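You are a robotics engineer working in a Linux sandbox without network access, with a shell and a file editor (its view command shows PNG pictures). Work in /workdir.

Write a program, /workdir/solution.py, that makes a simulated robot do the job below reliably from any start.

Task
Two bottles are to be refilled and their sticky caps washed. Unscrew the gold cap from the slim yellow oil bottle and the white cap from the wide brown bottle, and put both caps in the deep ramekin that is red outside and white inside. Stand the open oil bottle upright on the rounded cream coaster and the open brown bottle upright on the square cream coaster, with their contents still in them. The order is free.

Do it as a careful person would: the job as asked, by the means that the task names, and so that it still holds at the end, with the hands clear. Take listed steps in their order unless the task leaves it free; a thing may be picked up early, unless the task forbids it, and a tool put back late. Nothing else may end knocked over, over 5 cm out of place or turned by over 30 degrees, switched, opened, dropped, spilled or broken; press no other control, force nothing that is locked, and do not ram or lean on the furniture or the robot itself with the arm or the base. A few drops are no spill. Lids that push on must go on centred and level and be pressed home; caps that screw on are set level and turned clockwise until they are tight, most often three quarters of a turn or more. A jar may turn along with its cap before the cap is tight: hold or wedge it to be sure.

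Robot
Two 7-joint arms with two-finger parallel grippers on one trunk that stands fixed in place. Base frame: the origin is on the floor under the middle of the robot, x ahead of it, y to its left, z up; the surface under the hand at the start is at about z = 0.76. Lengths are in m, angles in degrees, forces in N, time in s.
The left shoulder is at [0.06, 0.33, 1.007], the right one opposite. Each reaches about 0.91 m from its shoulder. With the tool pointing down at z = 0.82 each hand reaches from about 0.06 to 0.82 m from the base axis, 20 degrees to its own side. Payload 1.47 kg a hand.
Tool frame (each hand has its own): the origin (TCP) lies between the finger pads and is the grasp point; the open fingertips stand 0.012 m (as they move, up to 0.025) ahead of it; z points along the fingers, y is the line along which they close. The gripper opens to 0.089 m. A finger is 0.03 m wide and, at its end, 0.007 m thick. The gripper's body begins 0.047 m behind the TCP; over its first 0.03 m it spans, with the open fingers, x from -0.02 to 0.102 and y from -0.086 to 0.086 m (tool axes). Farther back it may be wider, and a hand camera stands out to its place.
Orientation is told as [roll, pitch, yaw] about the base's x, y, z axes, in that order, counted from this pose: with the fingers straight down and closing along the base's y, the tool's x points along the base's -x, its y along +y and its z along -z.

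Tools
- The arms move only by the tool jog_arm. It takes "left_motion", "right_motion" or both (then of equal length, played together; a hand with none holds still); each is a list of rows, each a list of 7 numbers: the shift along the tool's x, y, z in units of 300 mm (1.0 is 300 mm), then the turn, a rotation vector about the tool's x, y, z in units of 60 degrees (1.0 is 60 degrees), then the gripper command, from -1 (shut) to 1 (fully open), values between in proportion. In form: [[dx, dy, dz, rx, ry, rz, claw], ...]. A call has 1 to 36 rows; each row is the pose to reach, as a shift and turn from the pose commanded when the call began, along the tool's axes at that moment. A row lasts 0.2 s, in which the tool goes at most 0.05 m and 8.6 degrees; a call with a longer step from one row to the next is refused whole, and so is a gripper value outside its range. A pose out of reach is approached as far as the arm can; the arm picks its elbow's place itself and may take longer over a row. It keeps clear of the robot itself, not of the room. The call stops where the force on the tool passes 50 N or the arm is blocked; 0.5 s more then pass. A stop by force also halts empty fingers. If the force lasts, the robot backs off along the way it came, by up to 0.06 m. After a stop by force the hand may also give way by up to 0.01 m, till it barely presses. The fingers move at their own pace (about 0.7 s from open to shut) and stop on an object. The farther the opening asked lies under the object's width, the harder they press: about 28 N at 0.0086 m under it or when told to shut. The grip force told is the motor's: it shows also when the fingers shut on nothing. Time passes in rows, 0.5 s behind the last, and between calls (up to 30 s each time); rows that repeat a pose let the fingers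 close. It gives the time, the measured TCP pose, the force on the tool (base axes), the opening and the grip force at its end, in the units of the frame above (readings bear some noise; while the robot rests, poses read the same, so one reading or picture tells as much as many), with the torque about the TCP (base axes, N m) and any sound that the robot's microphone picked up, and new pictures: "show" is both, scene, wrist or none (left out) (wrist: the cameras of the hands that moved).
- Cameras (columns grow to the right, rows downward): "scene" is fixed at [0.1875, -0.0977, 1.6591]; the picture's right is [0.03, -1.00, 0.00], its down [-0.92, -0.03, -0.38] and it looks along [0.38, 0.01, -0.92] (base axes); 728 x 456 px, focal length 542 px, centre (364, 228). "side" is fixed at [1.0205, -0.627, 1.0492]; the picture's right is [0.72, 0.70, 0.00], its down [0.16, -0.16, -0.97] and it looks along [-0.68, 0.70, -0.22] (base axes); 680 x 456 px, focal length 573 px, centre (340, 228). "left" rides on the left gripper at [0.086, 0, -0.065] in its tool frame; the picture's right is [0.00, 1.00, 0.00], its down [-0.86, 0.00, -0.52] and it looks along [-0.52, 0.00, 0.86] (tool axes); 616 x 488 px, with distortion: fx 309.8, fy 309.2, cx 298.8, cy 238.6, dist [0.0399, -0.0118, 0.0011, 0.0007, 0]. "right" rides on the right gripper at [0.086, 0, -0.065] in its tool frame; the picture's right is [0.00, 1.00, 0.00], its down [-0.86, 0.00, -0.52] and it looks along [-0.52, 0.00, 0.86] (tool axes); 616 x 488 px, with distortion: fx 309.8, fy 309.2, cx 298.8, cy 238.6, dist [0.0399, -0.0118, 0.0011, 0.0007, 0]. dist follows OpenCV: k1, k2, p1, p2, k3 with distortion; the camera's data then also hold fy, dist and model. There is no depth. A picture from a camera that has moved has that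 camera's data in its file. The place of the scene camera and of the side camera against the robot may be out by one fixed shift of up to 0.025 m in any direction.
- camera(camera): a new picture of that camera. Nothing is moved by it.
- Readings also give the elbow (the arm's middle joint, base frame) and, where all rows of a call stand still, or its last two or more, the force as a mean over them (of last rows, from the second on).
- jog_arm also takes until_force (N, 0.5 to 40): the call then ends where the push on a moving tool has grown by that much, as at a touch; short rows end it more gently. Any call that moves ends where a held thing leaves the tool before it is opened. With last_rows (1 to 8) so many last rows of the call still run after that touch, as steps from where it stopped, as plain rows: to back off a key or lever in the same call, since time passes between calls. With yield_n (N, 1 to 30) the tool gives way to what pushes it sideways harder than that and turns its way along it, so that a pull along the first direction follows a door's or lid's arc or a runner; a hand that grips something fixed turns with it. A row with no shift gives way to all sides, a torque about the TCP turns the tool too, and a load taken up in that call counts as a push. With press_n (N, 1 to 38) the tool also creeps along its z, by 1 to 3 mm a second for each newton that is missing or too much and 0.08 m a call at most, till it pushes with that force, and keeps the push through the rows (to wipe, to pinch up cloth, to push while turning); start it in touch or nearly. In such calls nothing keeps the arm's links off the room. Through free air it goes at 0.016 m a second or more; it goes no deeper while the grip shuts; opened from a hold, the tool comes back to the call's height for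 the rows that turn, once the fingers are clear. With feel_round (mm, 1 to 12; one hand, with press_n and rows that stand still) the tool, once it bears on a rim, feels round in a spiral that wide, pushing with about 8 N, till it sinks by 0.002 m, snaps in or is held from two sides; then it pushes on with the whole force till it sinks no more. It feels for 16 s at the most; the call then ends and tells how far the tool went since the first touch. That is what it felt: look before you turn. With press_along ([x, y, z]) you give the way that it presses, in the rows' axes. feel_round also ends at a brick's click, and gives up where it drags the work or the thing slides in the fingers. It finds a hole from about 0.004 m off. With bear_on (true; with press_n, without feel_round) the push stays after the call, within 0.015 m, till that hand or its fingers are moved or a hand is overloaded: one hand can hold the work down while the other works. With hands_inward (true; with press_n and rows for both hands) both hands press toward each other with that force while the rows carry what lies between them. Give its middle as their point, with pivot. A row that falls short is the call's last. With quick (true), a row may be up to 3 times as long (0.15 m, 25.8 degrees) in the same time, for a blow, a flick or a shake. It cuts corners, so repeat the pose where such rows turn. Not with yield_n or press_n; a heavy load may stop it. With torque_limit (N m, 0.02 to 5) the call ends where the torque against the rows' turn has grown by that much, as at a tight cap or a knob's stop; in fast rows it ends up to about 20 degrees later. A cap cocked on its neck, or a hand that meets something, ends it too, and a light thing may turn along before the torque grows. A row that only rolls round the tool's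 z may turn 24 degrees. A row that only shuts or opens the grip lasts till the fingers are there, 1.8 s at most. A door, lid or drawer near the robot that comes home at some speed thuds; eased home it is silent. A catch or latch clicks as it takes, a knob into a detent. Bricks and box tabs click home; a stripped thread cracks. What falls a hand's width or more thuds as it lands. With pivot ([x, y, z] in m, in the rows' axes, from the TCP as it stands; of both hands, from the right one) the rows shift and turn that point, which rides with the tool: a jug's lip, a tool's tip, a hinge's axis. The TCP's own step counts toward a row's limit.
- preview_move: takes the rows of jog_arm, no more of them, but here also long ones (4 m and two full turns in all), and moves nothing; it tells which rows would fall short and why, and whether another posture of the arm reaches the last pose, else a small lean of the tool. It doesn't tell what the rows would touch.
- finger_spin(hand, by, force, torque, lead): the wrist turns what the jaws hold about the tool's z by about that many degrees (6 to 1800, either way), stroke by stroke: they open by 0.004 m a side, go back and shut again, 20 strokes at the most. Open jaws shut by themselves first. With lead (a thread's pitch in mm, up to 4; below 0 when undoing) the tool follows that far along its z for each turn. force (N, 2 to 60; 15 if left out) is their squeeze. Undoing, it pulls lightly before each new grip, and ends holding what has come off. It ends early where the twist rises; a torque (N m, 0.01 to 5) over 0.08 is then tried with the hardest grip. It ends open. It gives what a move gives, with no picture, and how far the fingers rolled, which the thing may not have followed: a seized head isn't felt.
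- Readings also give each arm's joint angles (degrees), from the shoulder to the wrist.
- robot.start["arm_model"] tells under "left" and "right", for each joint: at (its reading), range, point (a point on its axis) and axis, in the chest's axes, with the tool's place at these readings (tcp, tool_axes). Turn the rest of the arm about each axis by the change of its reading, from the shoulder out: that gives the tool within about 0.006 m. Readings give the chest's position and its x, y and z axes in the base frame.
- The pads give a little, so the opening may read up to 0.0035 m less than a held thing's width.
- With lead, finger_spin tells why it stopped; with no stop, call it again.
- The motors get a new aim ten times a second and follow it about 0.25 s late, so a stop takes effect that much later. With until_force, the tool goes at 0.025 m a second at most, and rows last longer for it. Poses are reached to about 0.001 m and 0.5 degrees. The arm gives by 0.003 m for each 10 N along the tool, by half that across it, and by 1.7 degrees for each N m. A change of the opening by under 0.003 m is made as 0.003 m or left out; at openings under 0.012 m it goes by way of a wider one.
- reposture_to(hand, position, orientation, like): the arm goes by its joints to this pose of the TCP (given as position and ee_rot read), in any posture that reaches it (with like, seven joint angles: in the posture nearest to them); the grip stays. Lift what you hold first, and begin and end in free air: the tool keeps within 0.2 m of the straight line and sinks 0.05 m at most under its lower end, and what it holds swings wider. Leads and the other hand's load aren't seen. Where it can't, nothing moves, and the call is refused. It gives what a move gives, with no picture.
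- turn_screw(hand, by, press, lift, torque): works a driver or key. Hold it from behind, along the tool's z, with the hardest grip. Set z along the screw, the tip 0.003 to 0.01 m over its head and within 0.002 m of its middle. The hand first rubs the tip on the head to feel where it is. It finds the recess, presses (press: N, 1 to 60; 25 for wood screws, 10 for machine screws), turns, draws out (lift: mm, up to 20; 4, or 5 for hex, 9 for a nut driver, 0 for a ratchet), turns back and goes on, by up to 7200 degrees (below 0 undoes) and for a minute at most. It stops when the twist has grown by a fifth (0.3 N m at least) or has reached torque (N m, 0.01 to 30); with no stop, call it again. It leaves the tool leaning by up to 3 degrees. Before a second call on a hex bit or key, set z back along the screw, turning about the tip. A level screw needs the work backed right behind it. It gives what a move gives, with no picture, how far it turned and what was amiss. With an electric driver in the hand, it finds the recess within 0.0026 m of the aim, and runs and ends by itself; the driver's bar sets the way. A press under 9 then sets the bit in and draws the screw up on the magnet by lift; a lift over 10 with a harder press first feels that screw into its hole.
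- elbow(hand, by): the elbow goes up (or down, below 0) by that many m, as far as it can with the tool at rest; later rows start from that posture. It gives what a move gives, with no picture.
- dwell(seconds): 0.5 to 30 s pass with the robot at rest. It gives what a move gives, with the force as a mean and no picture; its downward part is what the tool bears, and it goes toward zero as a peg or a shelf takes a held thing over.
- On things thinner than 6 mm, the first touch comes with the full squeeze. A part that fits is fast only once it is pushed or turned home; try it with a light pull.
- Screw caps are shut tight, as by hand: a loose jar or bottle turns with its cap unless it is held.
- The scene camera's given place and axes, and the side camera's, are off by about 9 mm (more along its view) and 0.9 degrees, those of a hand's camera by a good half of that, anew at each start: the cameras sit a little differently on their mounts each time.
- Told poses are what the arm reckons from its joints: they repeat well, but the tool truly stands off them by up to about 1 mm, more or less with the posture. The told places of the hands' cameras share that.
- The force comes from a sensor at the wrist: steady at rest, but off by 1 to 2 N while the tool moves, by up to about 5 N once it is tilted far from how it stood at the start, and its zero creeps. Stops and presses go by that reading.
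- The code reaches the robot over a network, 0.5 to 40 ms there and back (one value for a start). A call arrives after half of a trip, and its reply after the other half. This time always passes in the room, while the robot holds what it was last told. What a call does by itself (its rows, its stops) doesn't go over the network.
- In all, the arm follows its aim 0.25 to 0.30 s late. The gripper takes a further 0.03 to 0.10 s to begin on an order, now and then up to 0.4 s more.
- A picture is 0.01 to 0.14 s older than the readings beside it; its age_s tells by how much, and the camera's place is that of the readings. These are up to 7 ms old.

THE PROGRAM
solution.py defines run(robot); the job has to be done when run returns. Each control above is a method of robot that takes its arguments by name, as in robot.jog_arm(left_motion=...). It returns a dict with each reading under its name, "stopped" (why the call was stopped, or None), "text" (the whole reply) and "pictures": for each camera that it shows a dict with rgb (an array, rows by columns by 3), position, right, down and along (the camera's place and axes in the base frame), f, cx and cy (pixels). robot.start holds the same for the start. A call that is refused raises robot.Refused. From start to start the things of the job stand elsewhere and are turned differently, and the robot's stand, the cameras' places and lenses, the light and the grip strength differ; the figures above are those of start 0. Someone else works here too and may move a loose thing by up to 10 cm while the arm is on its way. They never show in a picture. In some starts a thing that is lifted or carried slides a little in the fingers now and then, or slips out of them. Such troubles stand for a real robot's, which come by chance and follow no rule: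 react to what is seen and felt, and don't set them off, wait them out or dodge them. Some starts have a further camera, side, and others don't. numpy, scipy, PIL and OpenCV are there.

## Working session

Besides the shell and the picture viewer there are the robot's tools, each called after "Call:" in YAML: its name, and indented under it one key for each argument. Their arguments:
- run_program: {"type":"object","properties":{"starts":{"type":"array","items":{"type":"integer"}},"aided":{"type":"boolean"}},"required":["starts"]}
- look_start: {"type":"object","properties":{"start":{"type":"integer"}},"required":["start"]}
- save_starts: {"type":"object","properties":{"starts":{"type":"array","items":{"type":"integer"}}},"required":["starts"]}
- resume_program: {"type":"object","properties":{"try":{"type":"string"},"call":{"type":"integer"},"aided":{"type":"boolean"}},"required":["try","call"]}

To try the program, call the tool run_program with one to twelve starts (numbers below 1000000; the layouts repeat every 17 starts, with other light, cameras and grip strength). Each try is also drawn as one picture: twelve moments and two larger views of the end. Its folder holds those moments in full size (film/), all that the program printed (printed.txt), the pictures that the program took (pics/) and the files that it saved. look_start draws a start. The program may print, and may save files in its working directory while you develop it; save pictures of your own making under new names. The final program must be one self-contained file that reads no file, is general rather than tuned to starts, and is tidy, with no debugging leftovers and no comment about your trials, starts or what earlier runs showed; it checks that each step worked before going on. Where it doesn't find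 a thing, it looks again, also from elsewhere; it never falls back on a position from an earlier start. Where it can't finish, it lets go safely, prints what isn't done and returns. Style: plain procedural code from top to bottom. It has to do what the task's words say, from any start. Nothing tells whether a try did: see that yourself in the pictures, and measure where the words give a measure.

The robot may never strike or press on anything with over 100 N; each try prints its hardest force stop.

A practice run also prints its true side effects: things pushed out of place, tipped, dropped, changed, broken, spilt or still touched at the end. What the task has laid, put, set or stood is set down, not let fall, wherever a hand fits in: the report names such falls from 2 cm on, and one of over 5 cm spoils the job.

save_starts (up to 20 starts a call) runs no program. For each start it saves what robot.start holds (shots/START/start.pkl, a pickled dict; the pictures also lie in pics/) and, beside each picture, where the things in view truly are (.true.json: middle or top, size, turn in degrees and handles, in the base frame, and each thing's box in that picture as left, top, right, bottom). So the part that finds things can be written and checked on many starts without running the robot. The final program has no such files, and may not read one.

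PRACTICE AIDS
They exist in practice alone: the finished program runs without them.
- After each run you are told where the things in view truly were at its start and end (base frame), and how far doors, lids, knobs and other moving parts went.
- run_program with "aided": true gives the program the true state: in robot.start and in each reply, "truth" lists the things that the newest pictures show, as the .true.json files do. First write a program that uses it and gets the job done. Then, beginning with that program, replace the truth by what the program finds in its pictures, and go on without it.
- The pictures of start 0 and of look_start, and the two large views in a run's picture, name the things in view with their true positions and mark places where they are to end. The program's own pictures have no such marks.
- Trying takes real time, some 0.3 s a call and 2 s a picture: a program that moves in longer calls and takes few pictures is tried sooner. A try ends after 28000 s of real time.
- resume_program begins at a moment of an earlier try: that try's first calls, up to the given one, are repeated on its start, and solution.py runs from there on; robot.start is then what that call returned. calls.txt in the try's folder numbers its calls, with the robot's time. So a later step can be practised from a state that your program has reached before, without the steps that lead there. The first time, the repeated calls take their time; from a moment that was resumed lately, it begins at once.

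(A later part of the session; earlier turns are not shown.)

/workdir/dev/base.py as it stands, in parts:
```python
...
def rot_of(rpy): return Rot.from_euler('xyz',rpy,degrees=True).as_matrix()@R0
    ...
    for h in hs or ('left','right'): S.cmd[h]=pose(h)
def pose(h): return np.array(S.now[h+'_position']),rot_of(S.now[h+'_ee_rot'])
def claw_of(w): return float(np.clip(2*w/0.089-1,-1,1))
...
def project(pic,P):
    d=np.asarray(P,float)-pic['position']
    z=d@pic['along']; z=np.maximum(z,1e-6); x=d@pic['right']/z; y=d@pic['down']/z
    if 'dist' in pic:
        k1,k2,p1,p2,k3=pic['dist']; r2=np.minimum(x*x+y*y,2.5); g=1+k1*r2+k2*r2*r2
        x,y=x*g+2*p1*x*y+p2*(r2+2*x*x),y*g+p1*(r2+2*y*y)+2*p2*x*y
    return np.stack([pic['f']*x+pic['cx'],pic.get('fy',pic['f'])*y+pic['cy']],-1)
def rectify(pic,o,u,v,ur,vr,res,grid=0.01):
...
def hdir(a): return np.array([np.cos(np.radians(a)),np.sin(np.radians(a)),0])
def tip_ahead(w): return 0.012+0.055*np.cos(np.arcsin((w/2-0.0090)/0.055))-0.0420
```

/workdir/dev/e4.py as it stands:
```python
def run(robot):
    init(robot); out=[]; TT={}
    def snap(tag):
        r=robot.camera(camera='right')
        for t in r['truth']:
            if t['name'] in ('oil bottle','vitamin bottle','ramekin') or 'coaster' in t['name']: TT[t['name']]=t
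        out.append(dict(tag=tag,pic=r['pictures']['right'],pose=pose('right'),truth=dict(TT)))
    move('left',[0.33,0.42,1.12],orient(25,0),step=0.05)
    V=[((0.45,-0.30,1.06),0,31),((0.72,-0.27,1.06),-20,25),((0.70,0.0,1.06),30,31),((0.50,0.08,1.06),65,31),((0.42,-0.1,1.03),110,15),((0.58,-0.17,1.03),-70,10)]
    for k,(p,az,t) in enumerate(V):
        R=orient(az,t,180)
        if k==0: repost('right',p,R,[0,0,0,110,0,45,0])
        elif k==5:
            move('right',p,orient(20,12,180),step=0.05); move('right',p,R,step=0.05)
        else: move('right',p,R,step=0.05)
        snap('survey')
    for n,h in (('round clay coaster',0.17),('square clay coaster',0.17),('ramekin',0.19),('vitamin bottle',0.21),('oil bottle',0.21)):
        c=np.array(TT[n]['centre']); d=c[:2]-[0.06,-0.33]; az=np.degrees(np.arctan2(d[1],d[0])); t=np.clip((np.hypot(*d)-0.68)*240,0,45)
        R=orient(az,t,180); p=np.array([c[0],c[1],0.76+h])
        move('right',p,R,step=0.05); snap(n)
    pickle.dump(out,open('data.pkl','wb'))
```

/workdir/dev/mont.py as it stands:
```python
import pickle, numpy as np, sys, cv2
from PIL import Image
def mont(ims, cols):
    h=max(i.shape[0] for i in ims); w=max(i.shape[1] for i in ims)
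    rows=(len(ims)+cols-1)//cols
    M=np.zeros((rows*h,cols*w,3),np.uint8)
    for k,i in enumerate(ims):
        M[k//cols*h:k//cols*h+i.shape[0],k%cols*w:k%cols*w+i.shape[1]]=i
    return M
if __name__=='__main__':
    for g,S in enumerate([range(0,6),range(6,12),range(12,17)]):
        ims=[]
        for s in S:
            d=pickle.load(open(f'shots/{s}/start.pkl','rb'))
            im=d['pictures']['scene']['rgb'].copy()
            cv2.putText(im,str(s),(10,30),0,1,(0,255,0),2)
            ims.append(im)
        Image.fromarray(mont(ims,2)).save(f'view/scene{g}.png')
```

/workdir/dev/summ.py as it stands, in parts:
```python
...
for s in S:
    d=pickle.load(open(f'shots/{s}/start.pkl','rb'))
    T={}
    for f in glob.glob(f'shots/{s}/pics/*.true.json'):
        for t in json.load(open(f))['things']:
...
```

View /workdir/view/a.png

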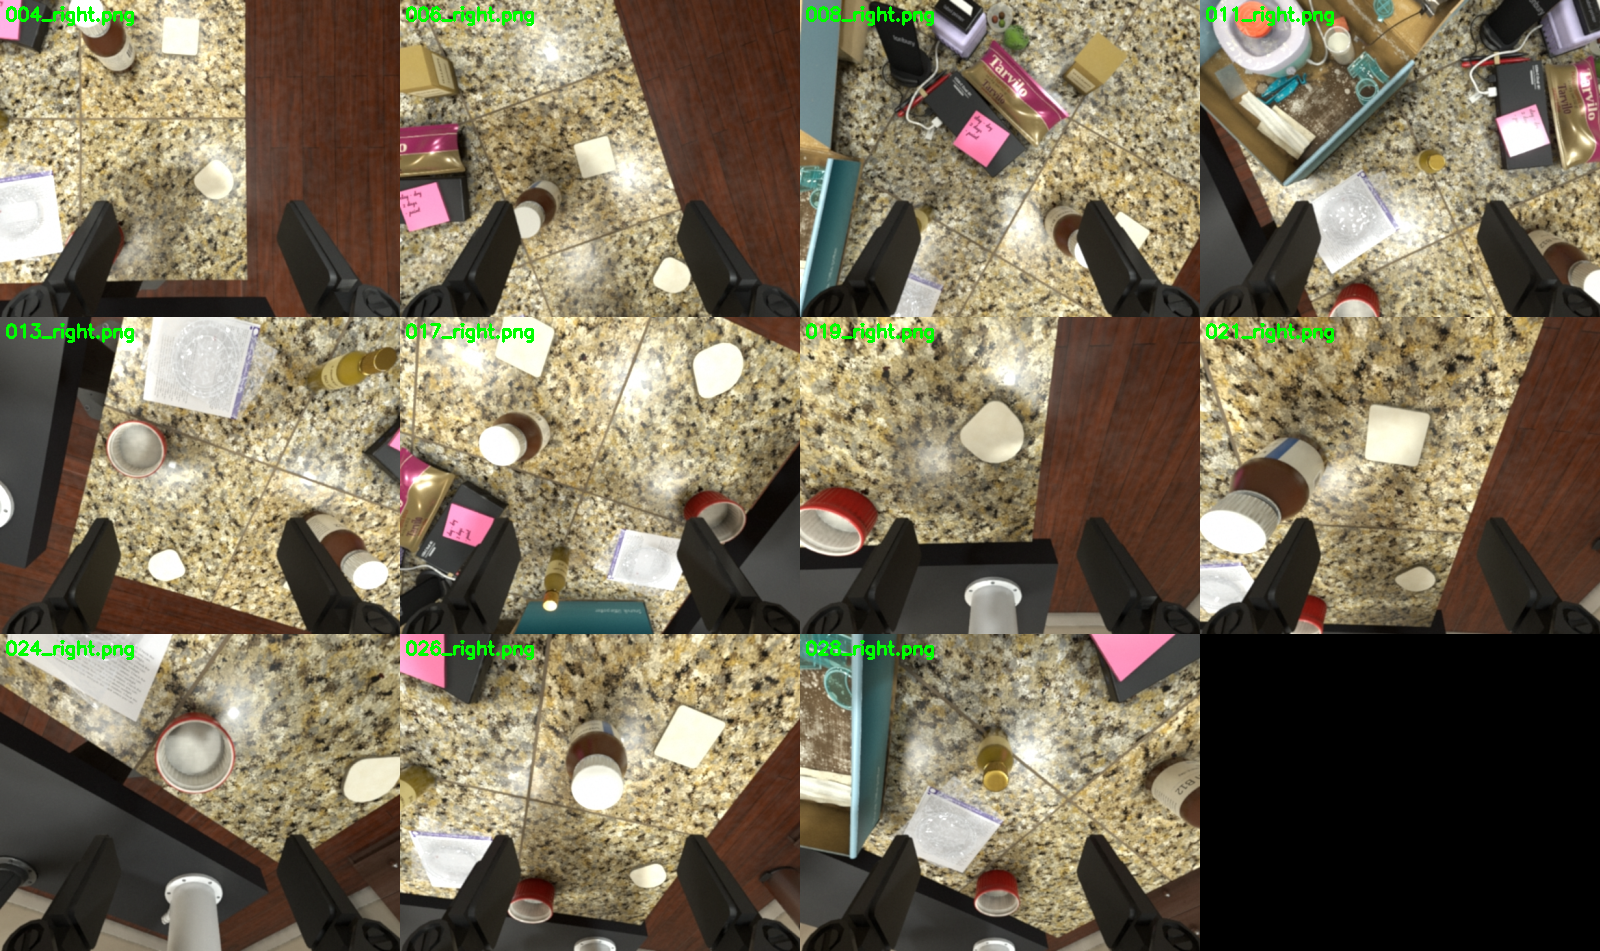

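```bash
cd /workdir; cat > dev/cal.py <<'E'
import sys,glob,time; sys.path.insert(0,'/workdir/dev')
from base import *
from itertools import combinations
np.set_printoptions(suppress=True,linewidth=200,precision=4)
def sights(pic,uv):
    K=np.array([[pic['f'],0,pic['cx']],[0,pic['fy'],pic['cy']],[0,0,1]])
    n=cv2.undistortPoints(np.asarray(uv,float).reshape(-1,1,2),K,np.array(pic['dist'])).reshape(-1,2)
    return np.c_[n,np.ones(len(n))]
def mounted(pic,m):
    A=np.c_[pic['right'],pic['down'],pic['along']]
    B=A@Rot.from_rotvec(m[3:6]).as_matrix()
    return dict(pic,position=pic['position']+A@m[:3],right=B[:,0],down=B[:,1],along=B[:,2])
def on_plane(pic,s,z):
    d=s@np.array([pic['right'],pic['down'],pic['along']])
    return (pic['position']+d*((z-pic['position'][2])/d[:,2])[:,None])[:,:2]
def calibrate(pics):
    sift=cv2.SIFT_create(3000); F=[]
    for p in pics:
        k,d=sift.detectAndCompute(cv2.cvtColor(p['rgb'],cv2.COLOR_RGB2GRAY),None)
        F.append((sights(p,[a.pt for a in k]),d))
    pairs=[]
    for i,j in combinations(range(len(pics)),2):
        a=on_plane(pics[i],F[i][0],0.76); b=on_plane(pics[j],F[j][0],0.76)
        near=(np.linalg.norm(a[:,None]-b,axis=2)<0.04).astype(np.uint8)
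        M=[(m[0].queryIdx,m[0].trainIdx) for m in cv2.BFMatcher().knnMatch(F[i][1],F[j][1],2,near) if len(m)==2 and m[0].distance<0.6*m[1].distance]
        if M:
            M=np.array(M); pairs.append((i,j,F[i][0][M[:,0]],F[j][0][M[:,1]]))
    def res(x):
        P=[mounted(p,x) for p in pics]
        return np.concatenate([(on_plane(P[i],a,x[6])-on_plane(P[j],b,x[6])).ravel() for i,j,a,b in pairs])
    x=np.r_[np.zeros(6),0.76]
    for sc in (0.005,0.0007):
        x=least_squares(res,x,loss='cauchy',f_scale=sc,x_scale=0.01).x
    r=np.linalg.norm(res(x).reshape(-1,2),axis=1)
    return x,len(r),np.median(r),(r<0.0015).mean()
if __name__=='__main__':
    for f in sorted(glob.glob('runs/*/data.pkl')):
        D=pickle.load(open(f,'rb'))
        t=time.time(); print(f,*calibrate([d['pic'] for d in D if d['tag']=='survey']),time.time()-t)
        print(f,*calibrate([d['pic'] for d in D]))
E
python3 dev/cal.py
```

```text
runs/005_start17/data.pkl [ 0.0031  0.0041  0.003   0.0062 -0.0014 -0.0015  0.7615] 6991 0.00048486889991104196 0.9751108568159061 15.099570751190186
runs/005_start17/data.pkl [ 0.0029  0.0038  0.0037  0.0058 -0.001  -0.0018  0.7606] 14795 0.00044789660604869477 0.9669482933423453
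runs/005_start18/data.pkl [ 0.0013 -0.0017  0.0019  0.0005 -0.0081 -0.0065  0.7591] 5831 0.000493546816770485 0.9663865546218487 9.389109373092651
runs/005_start18/data.pkl [ 0.0013 -0.0016  0.0015  0.0004 -0.0081 -0.006   0.7597] 12542 0.0005143677138303658 0.9576622548237921
runs/005_start19/data.pkl [-0.0033  0.0012 -0.0033  0.0107  0.0055  0.0038  0.76  ] 7924 0.0005014077706622358 0.9628975265017667 10.444644451141357
runs/005_start19/data.pkl [-0.0034  0.0009 -0.002   0.0104  0.0055  0.0032  0.7589] 14041 0.0006734218955474775 0.9200199415996012
runs/005_start20/data.pkl [-0.0013 -0.0003  0.0033 -0.0061  0.0025  0.0011  0.7586] 7332 0.0005394553876983856 0.9736770321876704 14.866981029510498
runs/005_start20/data.pkl [-0.0015 -0.0001  0.0029 -0.0055  0.003   0.0018  0.7588] 16739 0.0005871587585012784 0.9590776032021029
```

```bash
cd /workdir; cat > dev/vis.py <<'E'
from cal import *
from scipy import ndimage as ndi
from PIL import Image
from mont import mont
import os
def load(f):
    D=pickle.load(open(f,'rb')); c=f.replace('data.pkl','cal.pkl')
    if not os.path.exists(c): pickle.dump(calibrate([d['pic'] for d in D if d['tag']=='survey'])[0],open(c,'wb'))
    x=pickle.load(open(c,'rb'))
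    for d in D: d['pic']=mounted(d['pic'],x)
    return D,x[6]
def finger_mask(pic,pose,width):
    p,R=pose; m=np.ones(pic['rgb'].shape[:2],np.uint8); t=tip_ahead(width)
    for s in(-1,1):
        for (x,y0,y1,z0,z1) in((0.018,-0.002,0.016,t+0.003,t-0.045),(0.018,-0.002,0.05,t-0.04,-0.05)):
            P=np.array([[a,s*(width/2+b),c] for a in(-x,x) for b in(y0,y1) for c in(z0,z1)])
            cv2.fillConvexPoly(m,cv2.convexHull(project(pic,P@R.T+p).astype(np.int32)),0)
    return m
CELL=0.002
GX,GY=np.meshgrid(np.arange(0.2,0.98,CELL),np.arange(-0.56,0.42,CELL),indexing='ij')
def plan_view(pic,im,z,X=GX,Y=GY):
    m=project(pic,np.stack([X,Y,np.full_like(X,z)],-1)).astype(np.float32)
    return cv2.remap(im,m[...,0],m[...,1],cv2.INTER_LINEAR)
def free_map(pics,T):
    blur=lambda a,s:cv2.GaussianBlur(a,(0,0),s)
    V=[]
    for p in pics:
        c=plan_view(p,blur(p['rgb'].astype(np.float32),0.6),T); ok=ndi.minimum_filter(plan_view(p,p['mask'],T),7)>0
        g=np.log(c.mean(-1)+20); g=blur(g,0.7)-blur(g,2.5)
        V.append((g/np.sqrt(blur(g*g,3)+0.02**2),ok,c))
    best=np.zeros(GX.shape,np.float32)
    for a,b in combinations(V,2):
        best=np.maximum(best,blur(a[0]*b[0],3)*(a[1]&b[1]))
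    C=np.ma.median(np.ma.array([v[2] for v in V],mask=[np.repeat(~v[1][...,None],3,2) for v in V]),0).filled(0)
    return best,C,sum(v[1].astype(int) for v in V)
if __name__=='__main__':
    ims=[]
    for f in sorted(glob.glob('runs/*/data.pkl'))[:3]:
        D,T=load(f)
        for d in D: d['pic']['mask']=finger_mask(d['pic'],d['pose'],0.089)
        b,C,n=free_map([d['pic'] for d in D if d['tag']=='survey'],T)
        print(np.median(C[b>0.7],0))
        ims+=[C.astype(np.uint8)[::-1,::-1],cv2.applyColorMap(np.uint8(np.clip(b,0,1)*255),cv2.COLORMAP_JET)[::-1,::-1,::-1],np.repeat(np.uint8(n*40)[::-1,::-1,None],3,2)]
    Image.fromarray(mont(ims,3)).save('view/a.png')
E
python3 dev/vis.py
```

```text
[172.2961 155.7011 120.3563]
[163.2679 141.2383 102.178 ]
[170.983  157.8274 122.5998]
```

View /workdir/view/a.png

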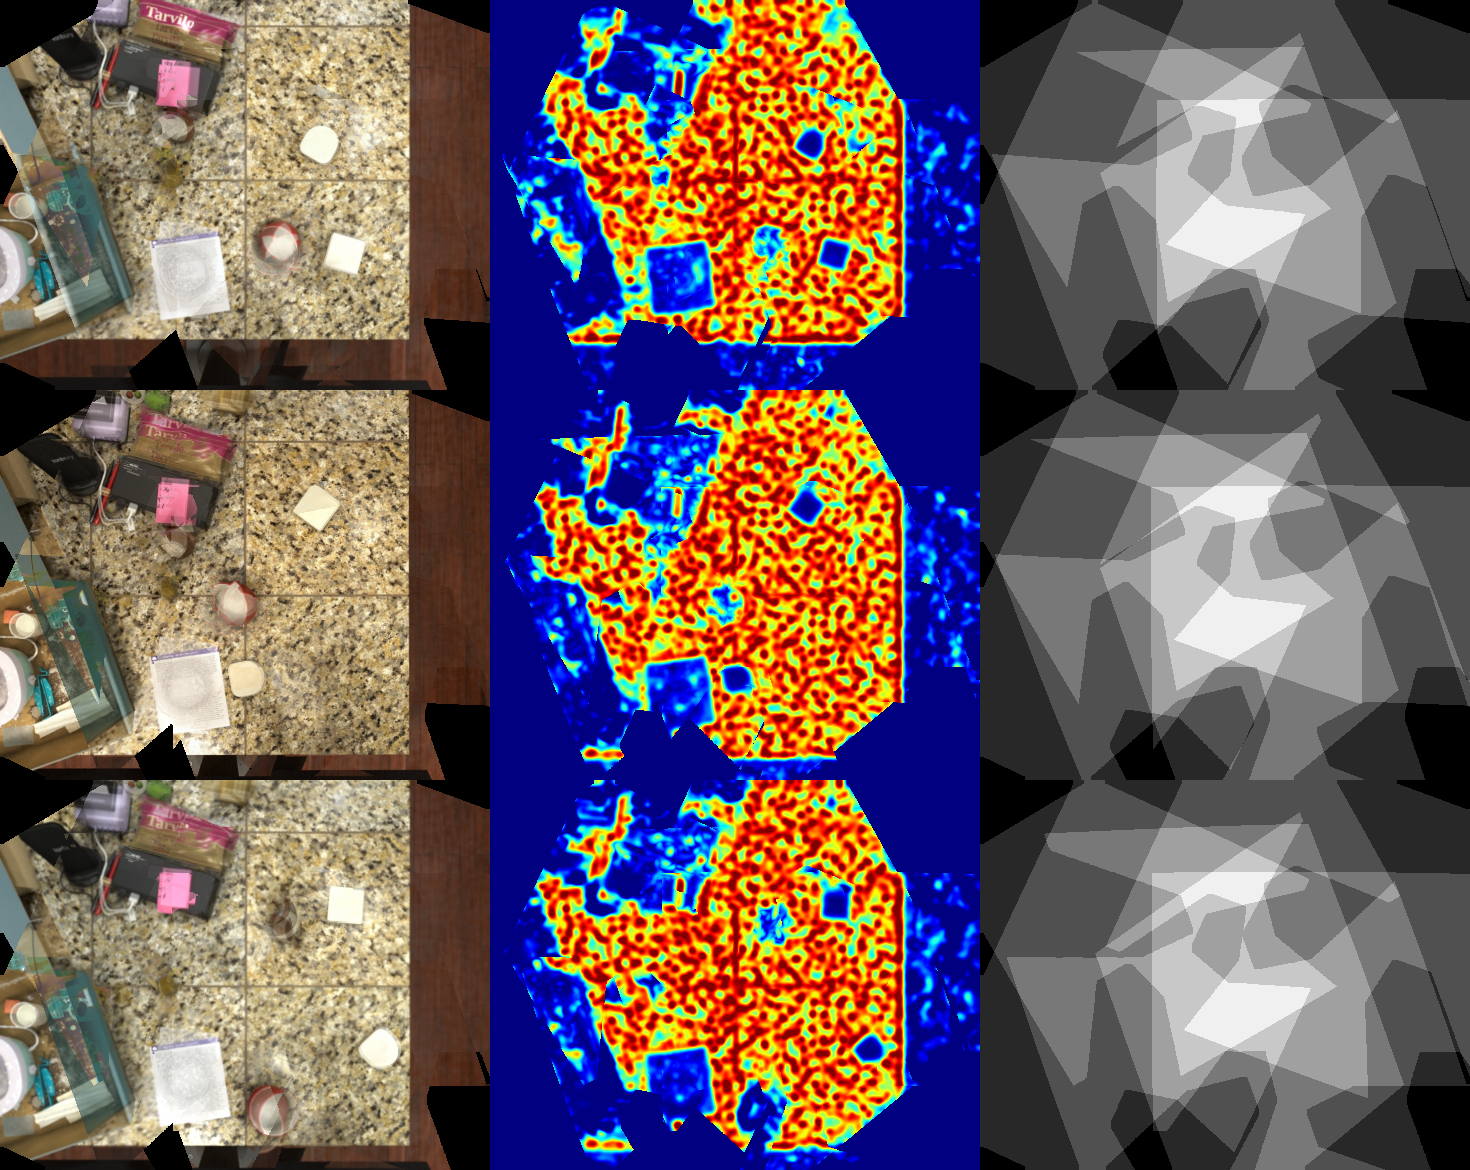

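```bash
cd /workdir; cat > dev/dataset.py <<'E'
from vis import *
import json
NAMES={'oil':'oil bottle','brown':'vitamin bottle','ramekin':'ramekin','round':'round clay coaster','square':'square clay coaster'}
def start_views():
    out=[]
    for f in sorted(glob.glob('shots/*/start.pkl'),key=lambda s:int(s.split('/')[1])):
        d=pickle.load(open(f,'rb')); TT={}
        for g in glob.glob(f.replace('start.pkl','pics/*.true.json')):
            for t in json.load(open(g))['things']: TT[t['name']]=t
        for h in('left','right'):
            p=d['pictures'][h]; ps=(np.array(d[h+'_position']),rot_of(d[h+'_ee_rot']))
            out.append(dict(tag=f.split('/')[1]+h[0],pic=p,pose=ps,truth=TT,T=0.76,width=0.089))
    return out
def run_views():
    out=[]
    for f in sorted(glob.glob('runs/*/data.pkl')):
        D,T=load(f)
        for k,d in enumerate(D): out.append(dict(d,truth=D[-1]['truth'],T=T,width=0.089,run=f,kind=d['tag'],tag=f.split('start')[1].split('/')[0]+'_%d'%k))
    return out
if __name__=='__main__':
    ims=[]
    for name,r in(('oil bottle',50),):
      for d in start_views()+run_views():
        c=np.array(d['truth'][name]['centre']); u=project(d['pic'],c)
        m=finger_mask(d['pic'],d['pose'],0.089)
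        if 20<u[0]<596 and 20<u[1]<468 and m[int(u[1]),int(u[0])]:
            im=cv2.resize(cv2.getRectSubPix(d['pic']['rgb'],(120,120),tuple(u)),(150,150)); cv2.putText(im,d['tag'],(2,12),0,0.4,(0,255,0)); ims.append(im)
    print(len(ims)); Image.fromarray(mont(ims[:55],11)).save('view/a.png')
E
python3 dev/dataset.py
```

```text
50
```

View /workdir/view/a.png

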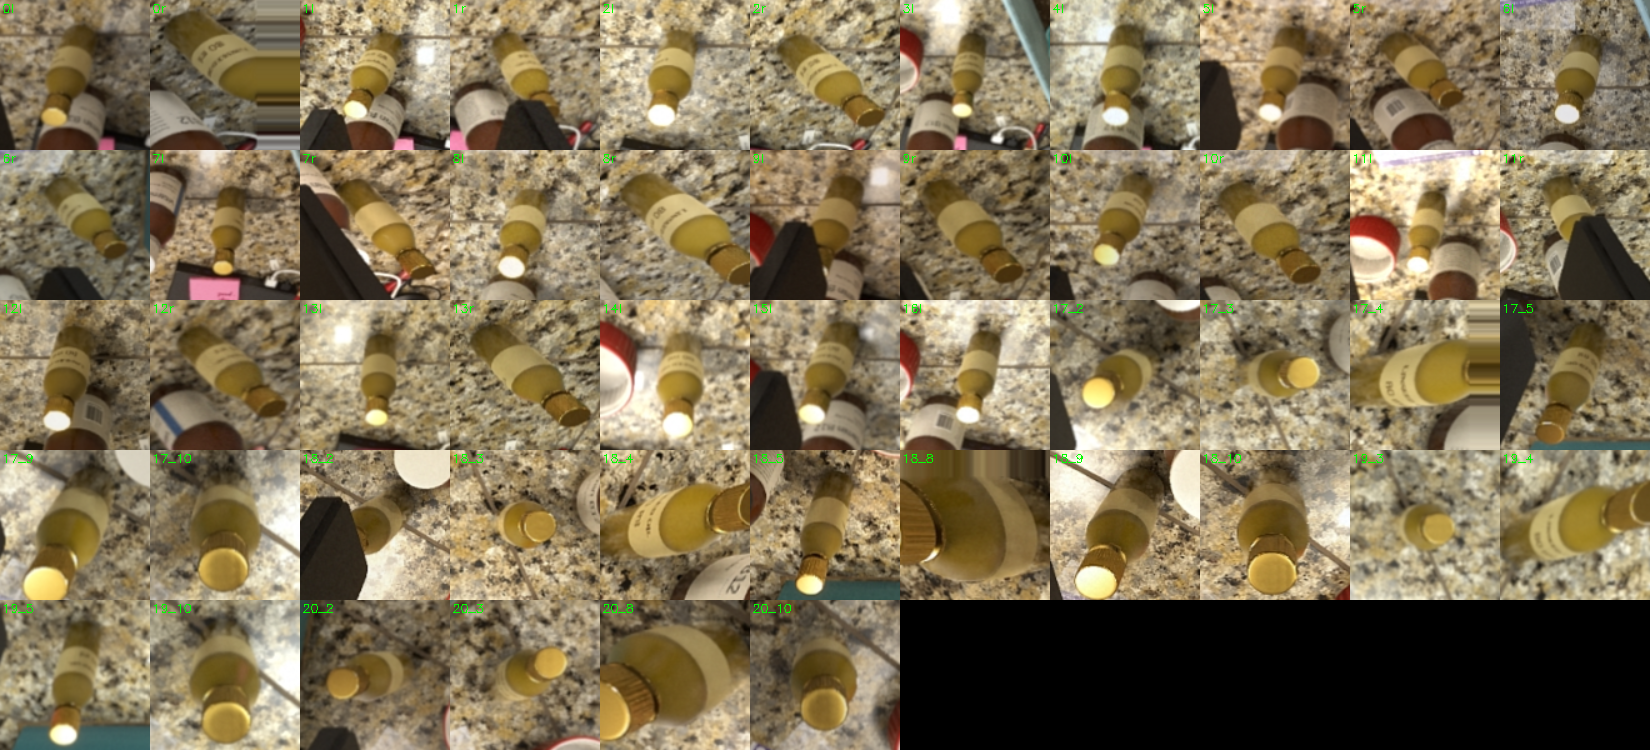

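```bash
cd /workdir; cat > dev/stats.py <<'E'
from dataset import *
def feats(pic,T):
    c=cv2.GaussianBlur(pic['rgb'].astype(np.float32),(0,0),1.0)
    X,Y=np.meshgrid(np.arange(0.35,0.8,0.004),np.arange(-0.3,0.1,0.004))
    ok=plan_view(pic,pic['mask'],T,X,Y)>0
    ref=np.median(plan_view(pic,c,T,X,Y)[ok],0)
    L=np.log((c+3)/(ref+3))
    g=L[...,1]; m=cv2.GaussianBlur(g,(0,0),1.5); sd=np.sqrt(np.maximum(cv2.GaussianBlur(g*g,(0,0),1.5)-m*m,0))
    return np.dstack([g,L[...,0]-g,L[...,2]-g,sd]),ref
parts={'oil sh':('oil bottle',0.078,0.0175,0.4),'oil lab':('oil bottle',0.05,0.02,0),'oil base':('oil bottle',0.015,0.02,0),'gold side':('oil bottle',0.108,0.012,0),'gold top':('oil bottle',0.116,0.006,9),
'br sh':('vitamin bottle',0.082,0.031,0.4),'br lab':('vitamin bottle',0.04,0.0335,0),'wh top':('vitamin bottle',0.129,0.012,9),'wh side':('vitamin bottle',0.119,0.0225,0),
'ram out':('ramekin',0.03,0.043,-0.1),'ram rim':('ramekin',0.046,0.044,9),'ram rim2':('ramekin',0.046,0.041,9),'ram in':('ramekin',0.046,0.025,9),'round':('round clay coaster',0.008,0.018,9),'square':('square clay coaster',0.008,0.018,9),'granite':('square clay coaster',0.0,0.06,9)}
A={k:[] for k in parts}; refs=[]
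for d in start_views()+run_views():
    p=d['pic']; p['mask']=finger_mask(p,d['pose'],0.089); F,ref=feats(p,d['T']); refs.append(ref)
    for k,(n,h,r,nz) in parts.items():
        c=np.array(d['truth'][n]['centre']); a=np.linspace(0,6.28,40); N=np.c_[np.cos(a),np.sin(a),0*a]
        P=np.r_[c[:2],0.76+h]+r*N; N[:,2]=nz; N/=np.linalg.norm(N,axis=1)[:,None]; V=p['position']-P; V/=np.linalg.norm(V,axis=1)[:,None]
        u=np.round(project(p,P)).astype(int); ok=((N*V).sum(1)>0.35)&(u[:,0]>0)&(u[:,0]<615)&(u[:,1]>0)&(u[:,1]<487); u=u[ok]; u=u[p['mask'][u[:,1],u[:,0]]>0]
        if len(u)>4: A[k].append(F[u[:,1],u[:,0]])
np.set_printoptions(precision=2)
print(np.percentile(refs,[0,10,50,90,100],axis=0).T)
for k,v in A.items():
    v=np.concatenate(v); print('%-9s'%k,*[np.percentile(v[:,i],[3,15,50,85,97]) for i in range(4)])
ims=[]
for d in run_views():
    if d['kind'] in('round clay coaster','ramekin'):
        t=d['truth'][d['kind']]; y=t['yaw']; ims.append(rectify(d['pic'],np.r_[t['centre'][:2],t['foot_top_z'][1]],hdir(y),hdir(y+90),(-0.055,0.055),(-0.055,0.055),0.0003))
Image.fromarray(mont(ims[:6],3)).save('view/a.png')
E
python3 dev/stats.py
```

```text
[[138.56 154.01 177.76 193.66 228.45]
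 [123.2  135.   156.76 177.02 201.41]
 [ 91.39 100.17 117.81 140.12 152.26]]
oil sh    [-0.78 -0.64 -0.41 -0.25 -0.1 ] [-0.02  0.07  0.1   0.12  0.13] [-0.99 -0.82 -0.64 -0.36  0.05] [0.01 0.01 0.03 0.1  0.19]
oil lab   [-0.5  -0.33 -0.08  0.06  0.16] [-0.02  0.    0.02  0.04  0.06] [-0.29 -0.23 -0.19 -0.14 -0.02] [0.01 0.02 0.05 0.1  0.17]
oil base  [-1.19 -0.95 -0.71 -0.49 -0.14] [-0.01  0.05  0.1   0.12  0.14] [-0.8  -0.63 -0.45 -0.19  0.06] [0.03 0.04 0.06 0.12 0.21]
gold side [-0.94 -0.69 -0.5  -0.2   0.44] [-0.1  -0.    0.15  0.2   0.24] [-0.85 -0.76 -0.6  -0.02  0.15] [0.01 0.03 0.08 0.18 0.26]
gold top  [-1.04 -0.62 -0.03  0.41  0.57] [-0.15 -0.11  0.03  0.17  0.23] [-0.76 -0.63 -0.27  0.2   0.28] [0.   0.01 0.05 0.2  0.31]
br sh     [-1.57 -1.36 -1.14 -0.96 -0.62] [0.13 0.27 0.38 0.44 0.57] [-0.41 -0.26 -0.17 -0.07  0.27] [0.01 0.02 0.06 0.2  0.31]
br lab    [-0.59 -0.28 -0.02  0.14  0.24] [-0.09 -0.06 -0.04 -0.01  0.05] [-0.02  0.05  0.11  0.14  0.25] [0.01 0.02 0.03 0.1  0.27]
wh top    [-0.06  0.23  0.4   0.51  0.58] [-0.15 -0.13 -0.1  -0.08 -0.03] [0.08 0.15 0.22 0.27 0.29] [0.   0.   0.   0.07 0.3 ]
wh side   [-0.43 -0.18  0.05  0.22  0.47] [-0.12 -0.07 -0.05 -0.02  0.03] [0.04 0.09 0.12 0.17 0.23] [0.01 0.02 0.04 0.13 0.23]
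ram out   [-2.05 -1.81 -1.56 -1.28 -0.59] [0.46 0.95 1.16 1.37 1.52] [-0.31 -0.2  -0.12 -0.04  0.14] [0.04 0.05 0.08 0.2  0.43]
ram rim   [-1.22 -0.76 -0.15  0.17  0.35] [-0.07 -0.02  0.15  0.67  0.98] [-0.1  -0.01  0.09  0.16  0.2 ] [0.04 0.08 0.18 0.36 0.5 ]
ram rim2  [-0.76 -0.19  0.13  0.3   0.41] [-0.09 -0.06 -0.01  0.16  0.65] [-0.05  0.08  0.14  0.18  0.22] [0.03 0.06 0.13 0.28 0.44]
ram in    [-0.43 -0.21  0.05  0.27  0.39] [-0.1  -0.07 -0.04 -0.02  0.01] [0.05 0.09 0.13 0.17 0.19] [0.01 0.02 0.04 0.07 0.1 ]
round     [0.19 0.29 0.37 0.46 0.51] [-0.14 -0.11 -0.08 -0.05 -0.03] [0.08 0.1  0.13 0.2  0.3 ] [0.   0.   0.   0.01 0.03]
square    [0.14 0.31 0.4  0.51 0.59] [-0.15 -0.13 -0.09 -0.06 -0.03] [0.07 0.11 0.16 0.2  0.29] [0.   0.   0.   0.01 0.09]
granite   [-0.72 -0.29  0.01  0.22  0.39] [-0.08 -0.04  0.01  0.05  0.1 ] [-0.21 -0.12 -0.03  0.06  0.14] [0.03 0.05 0.09 0.16 0.25]
```

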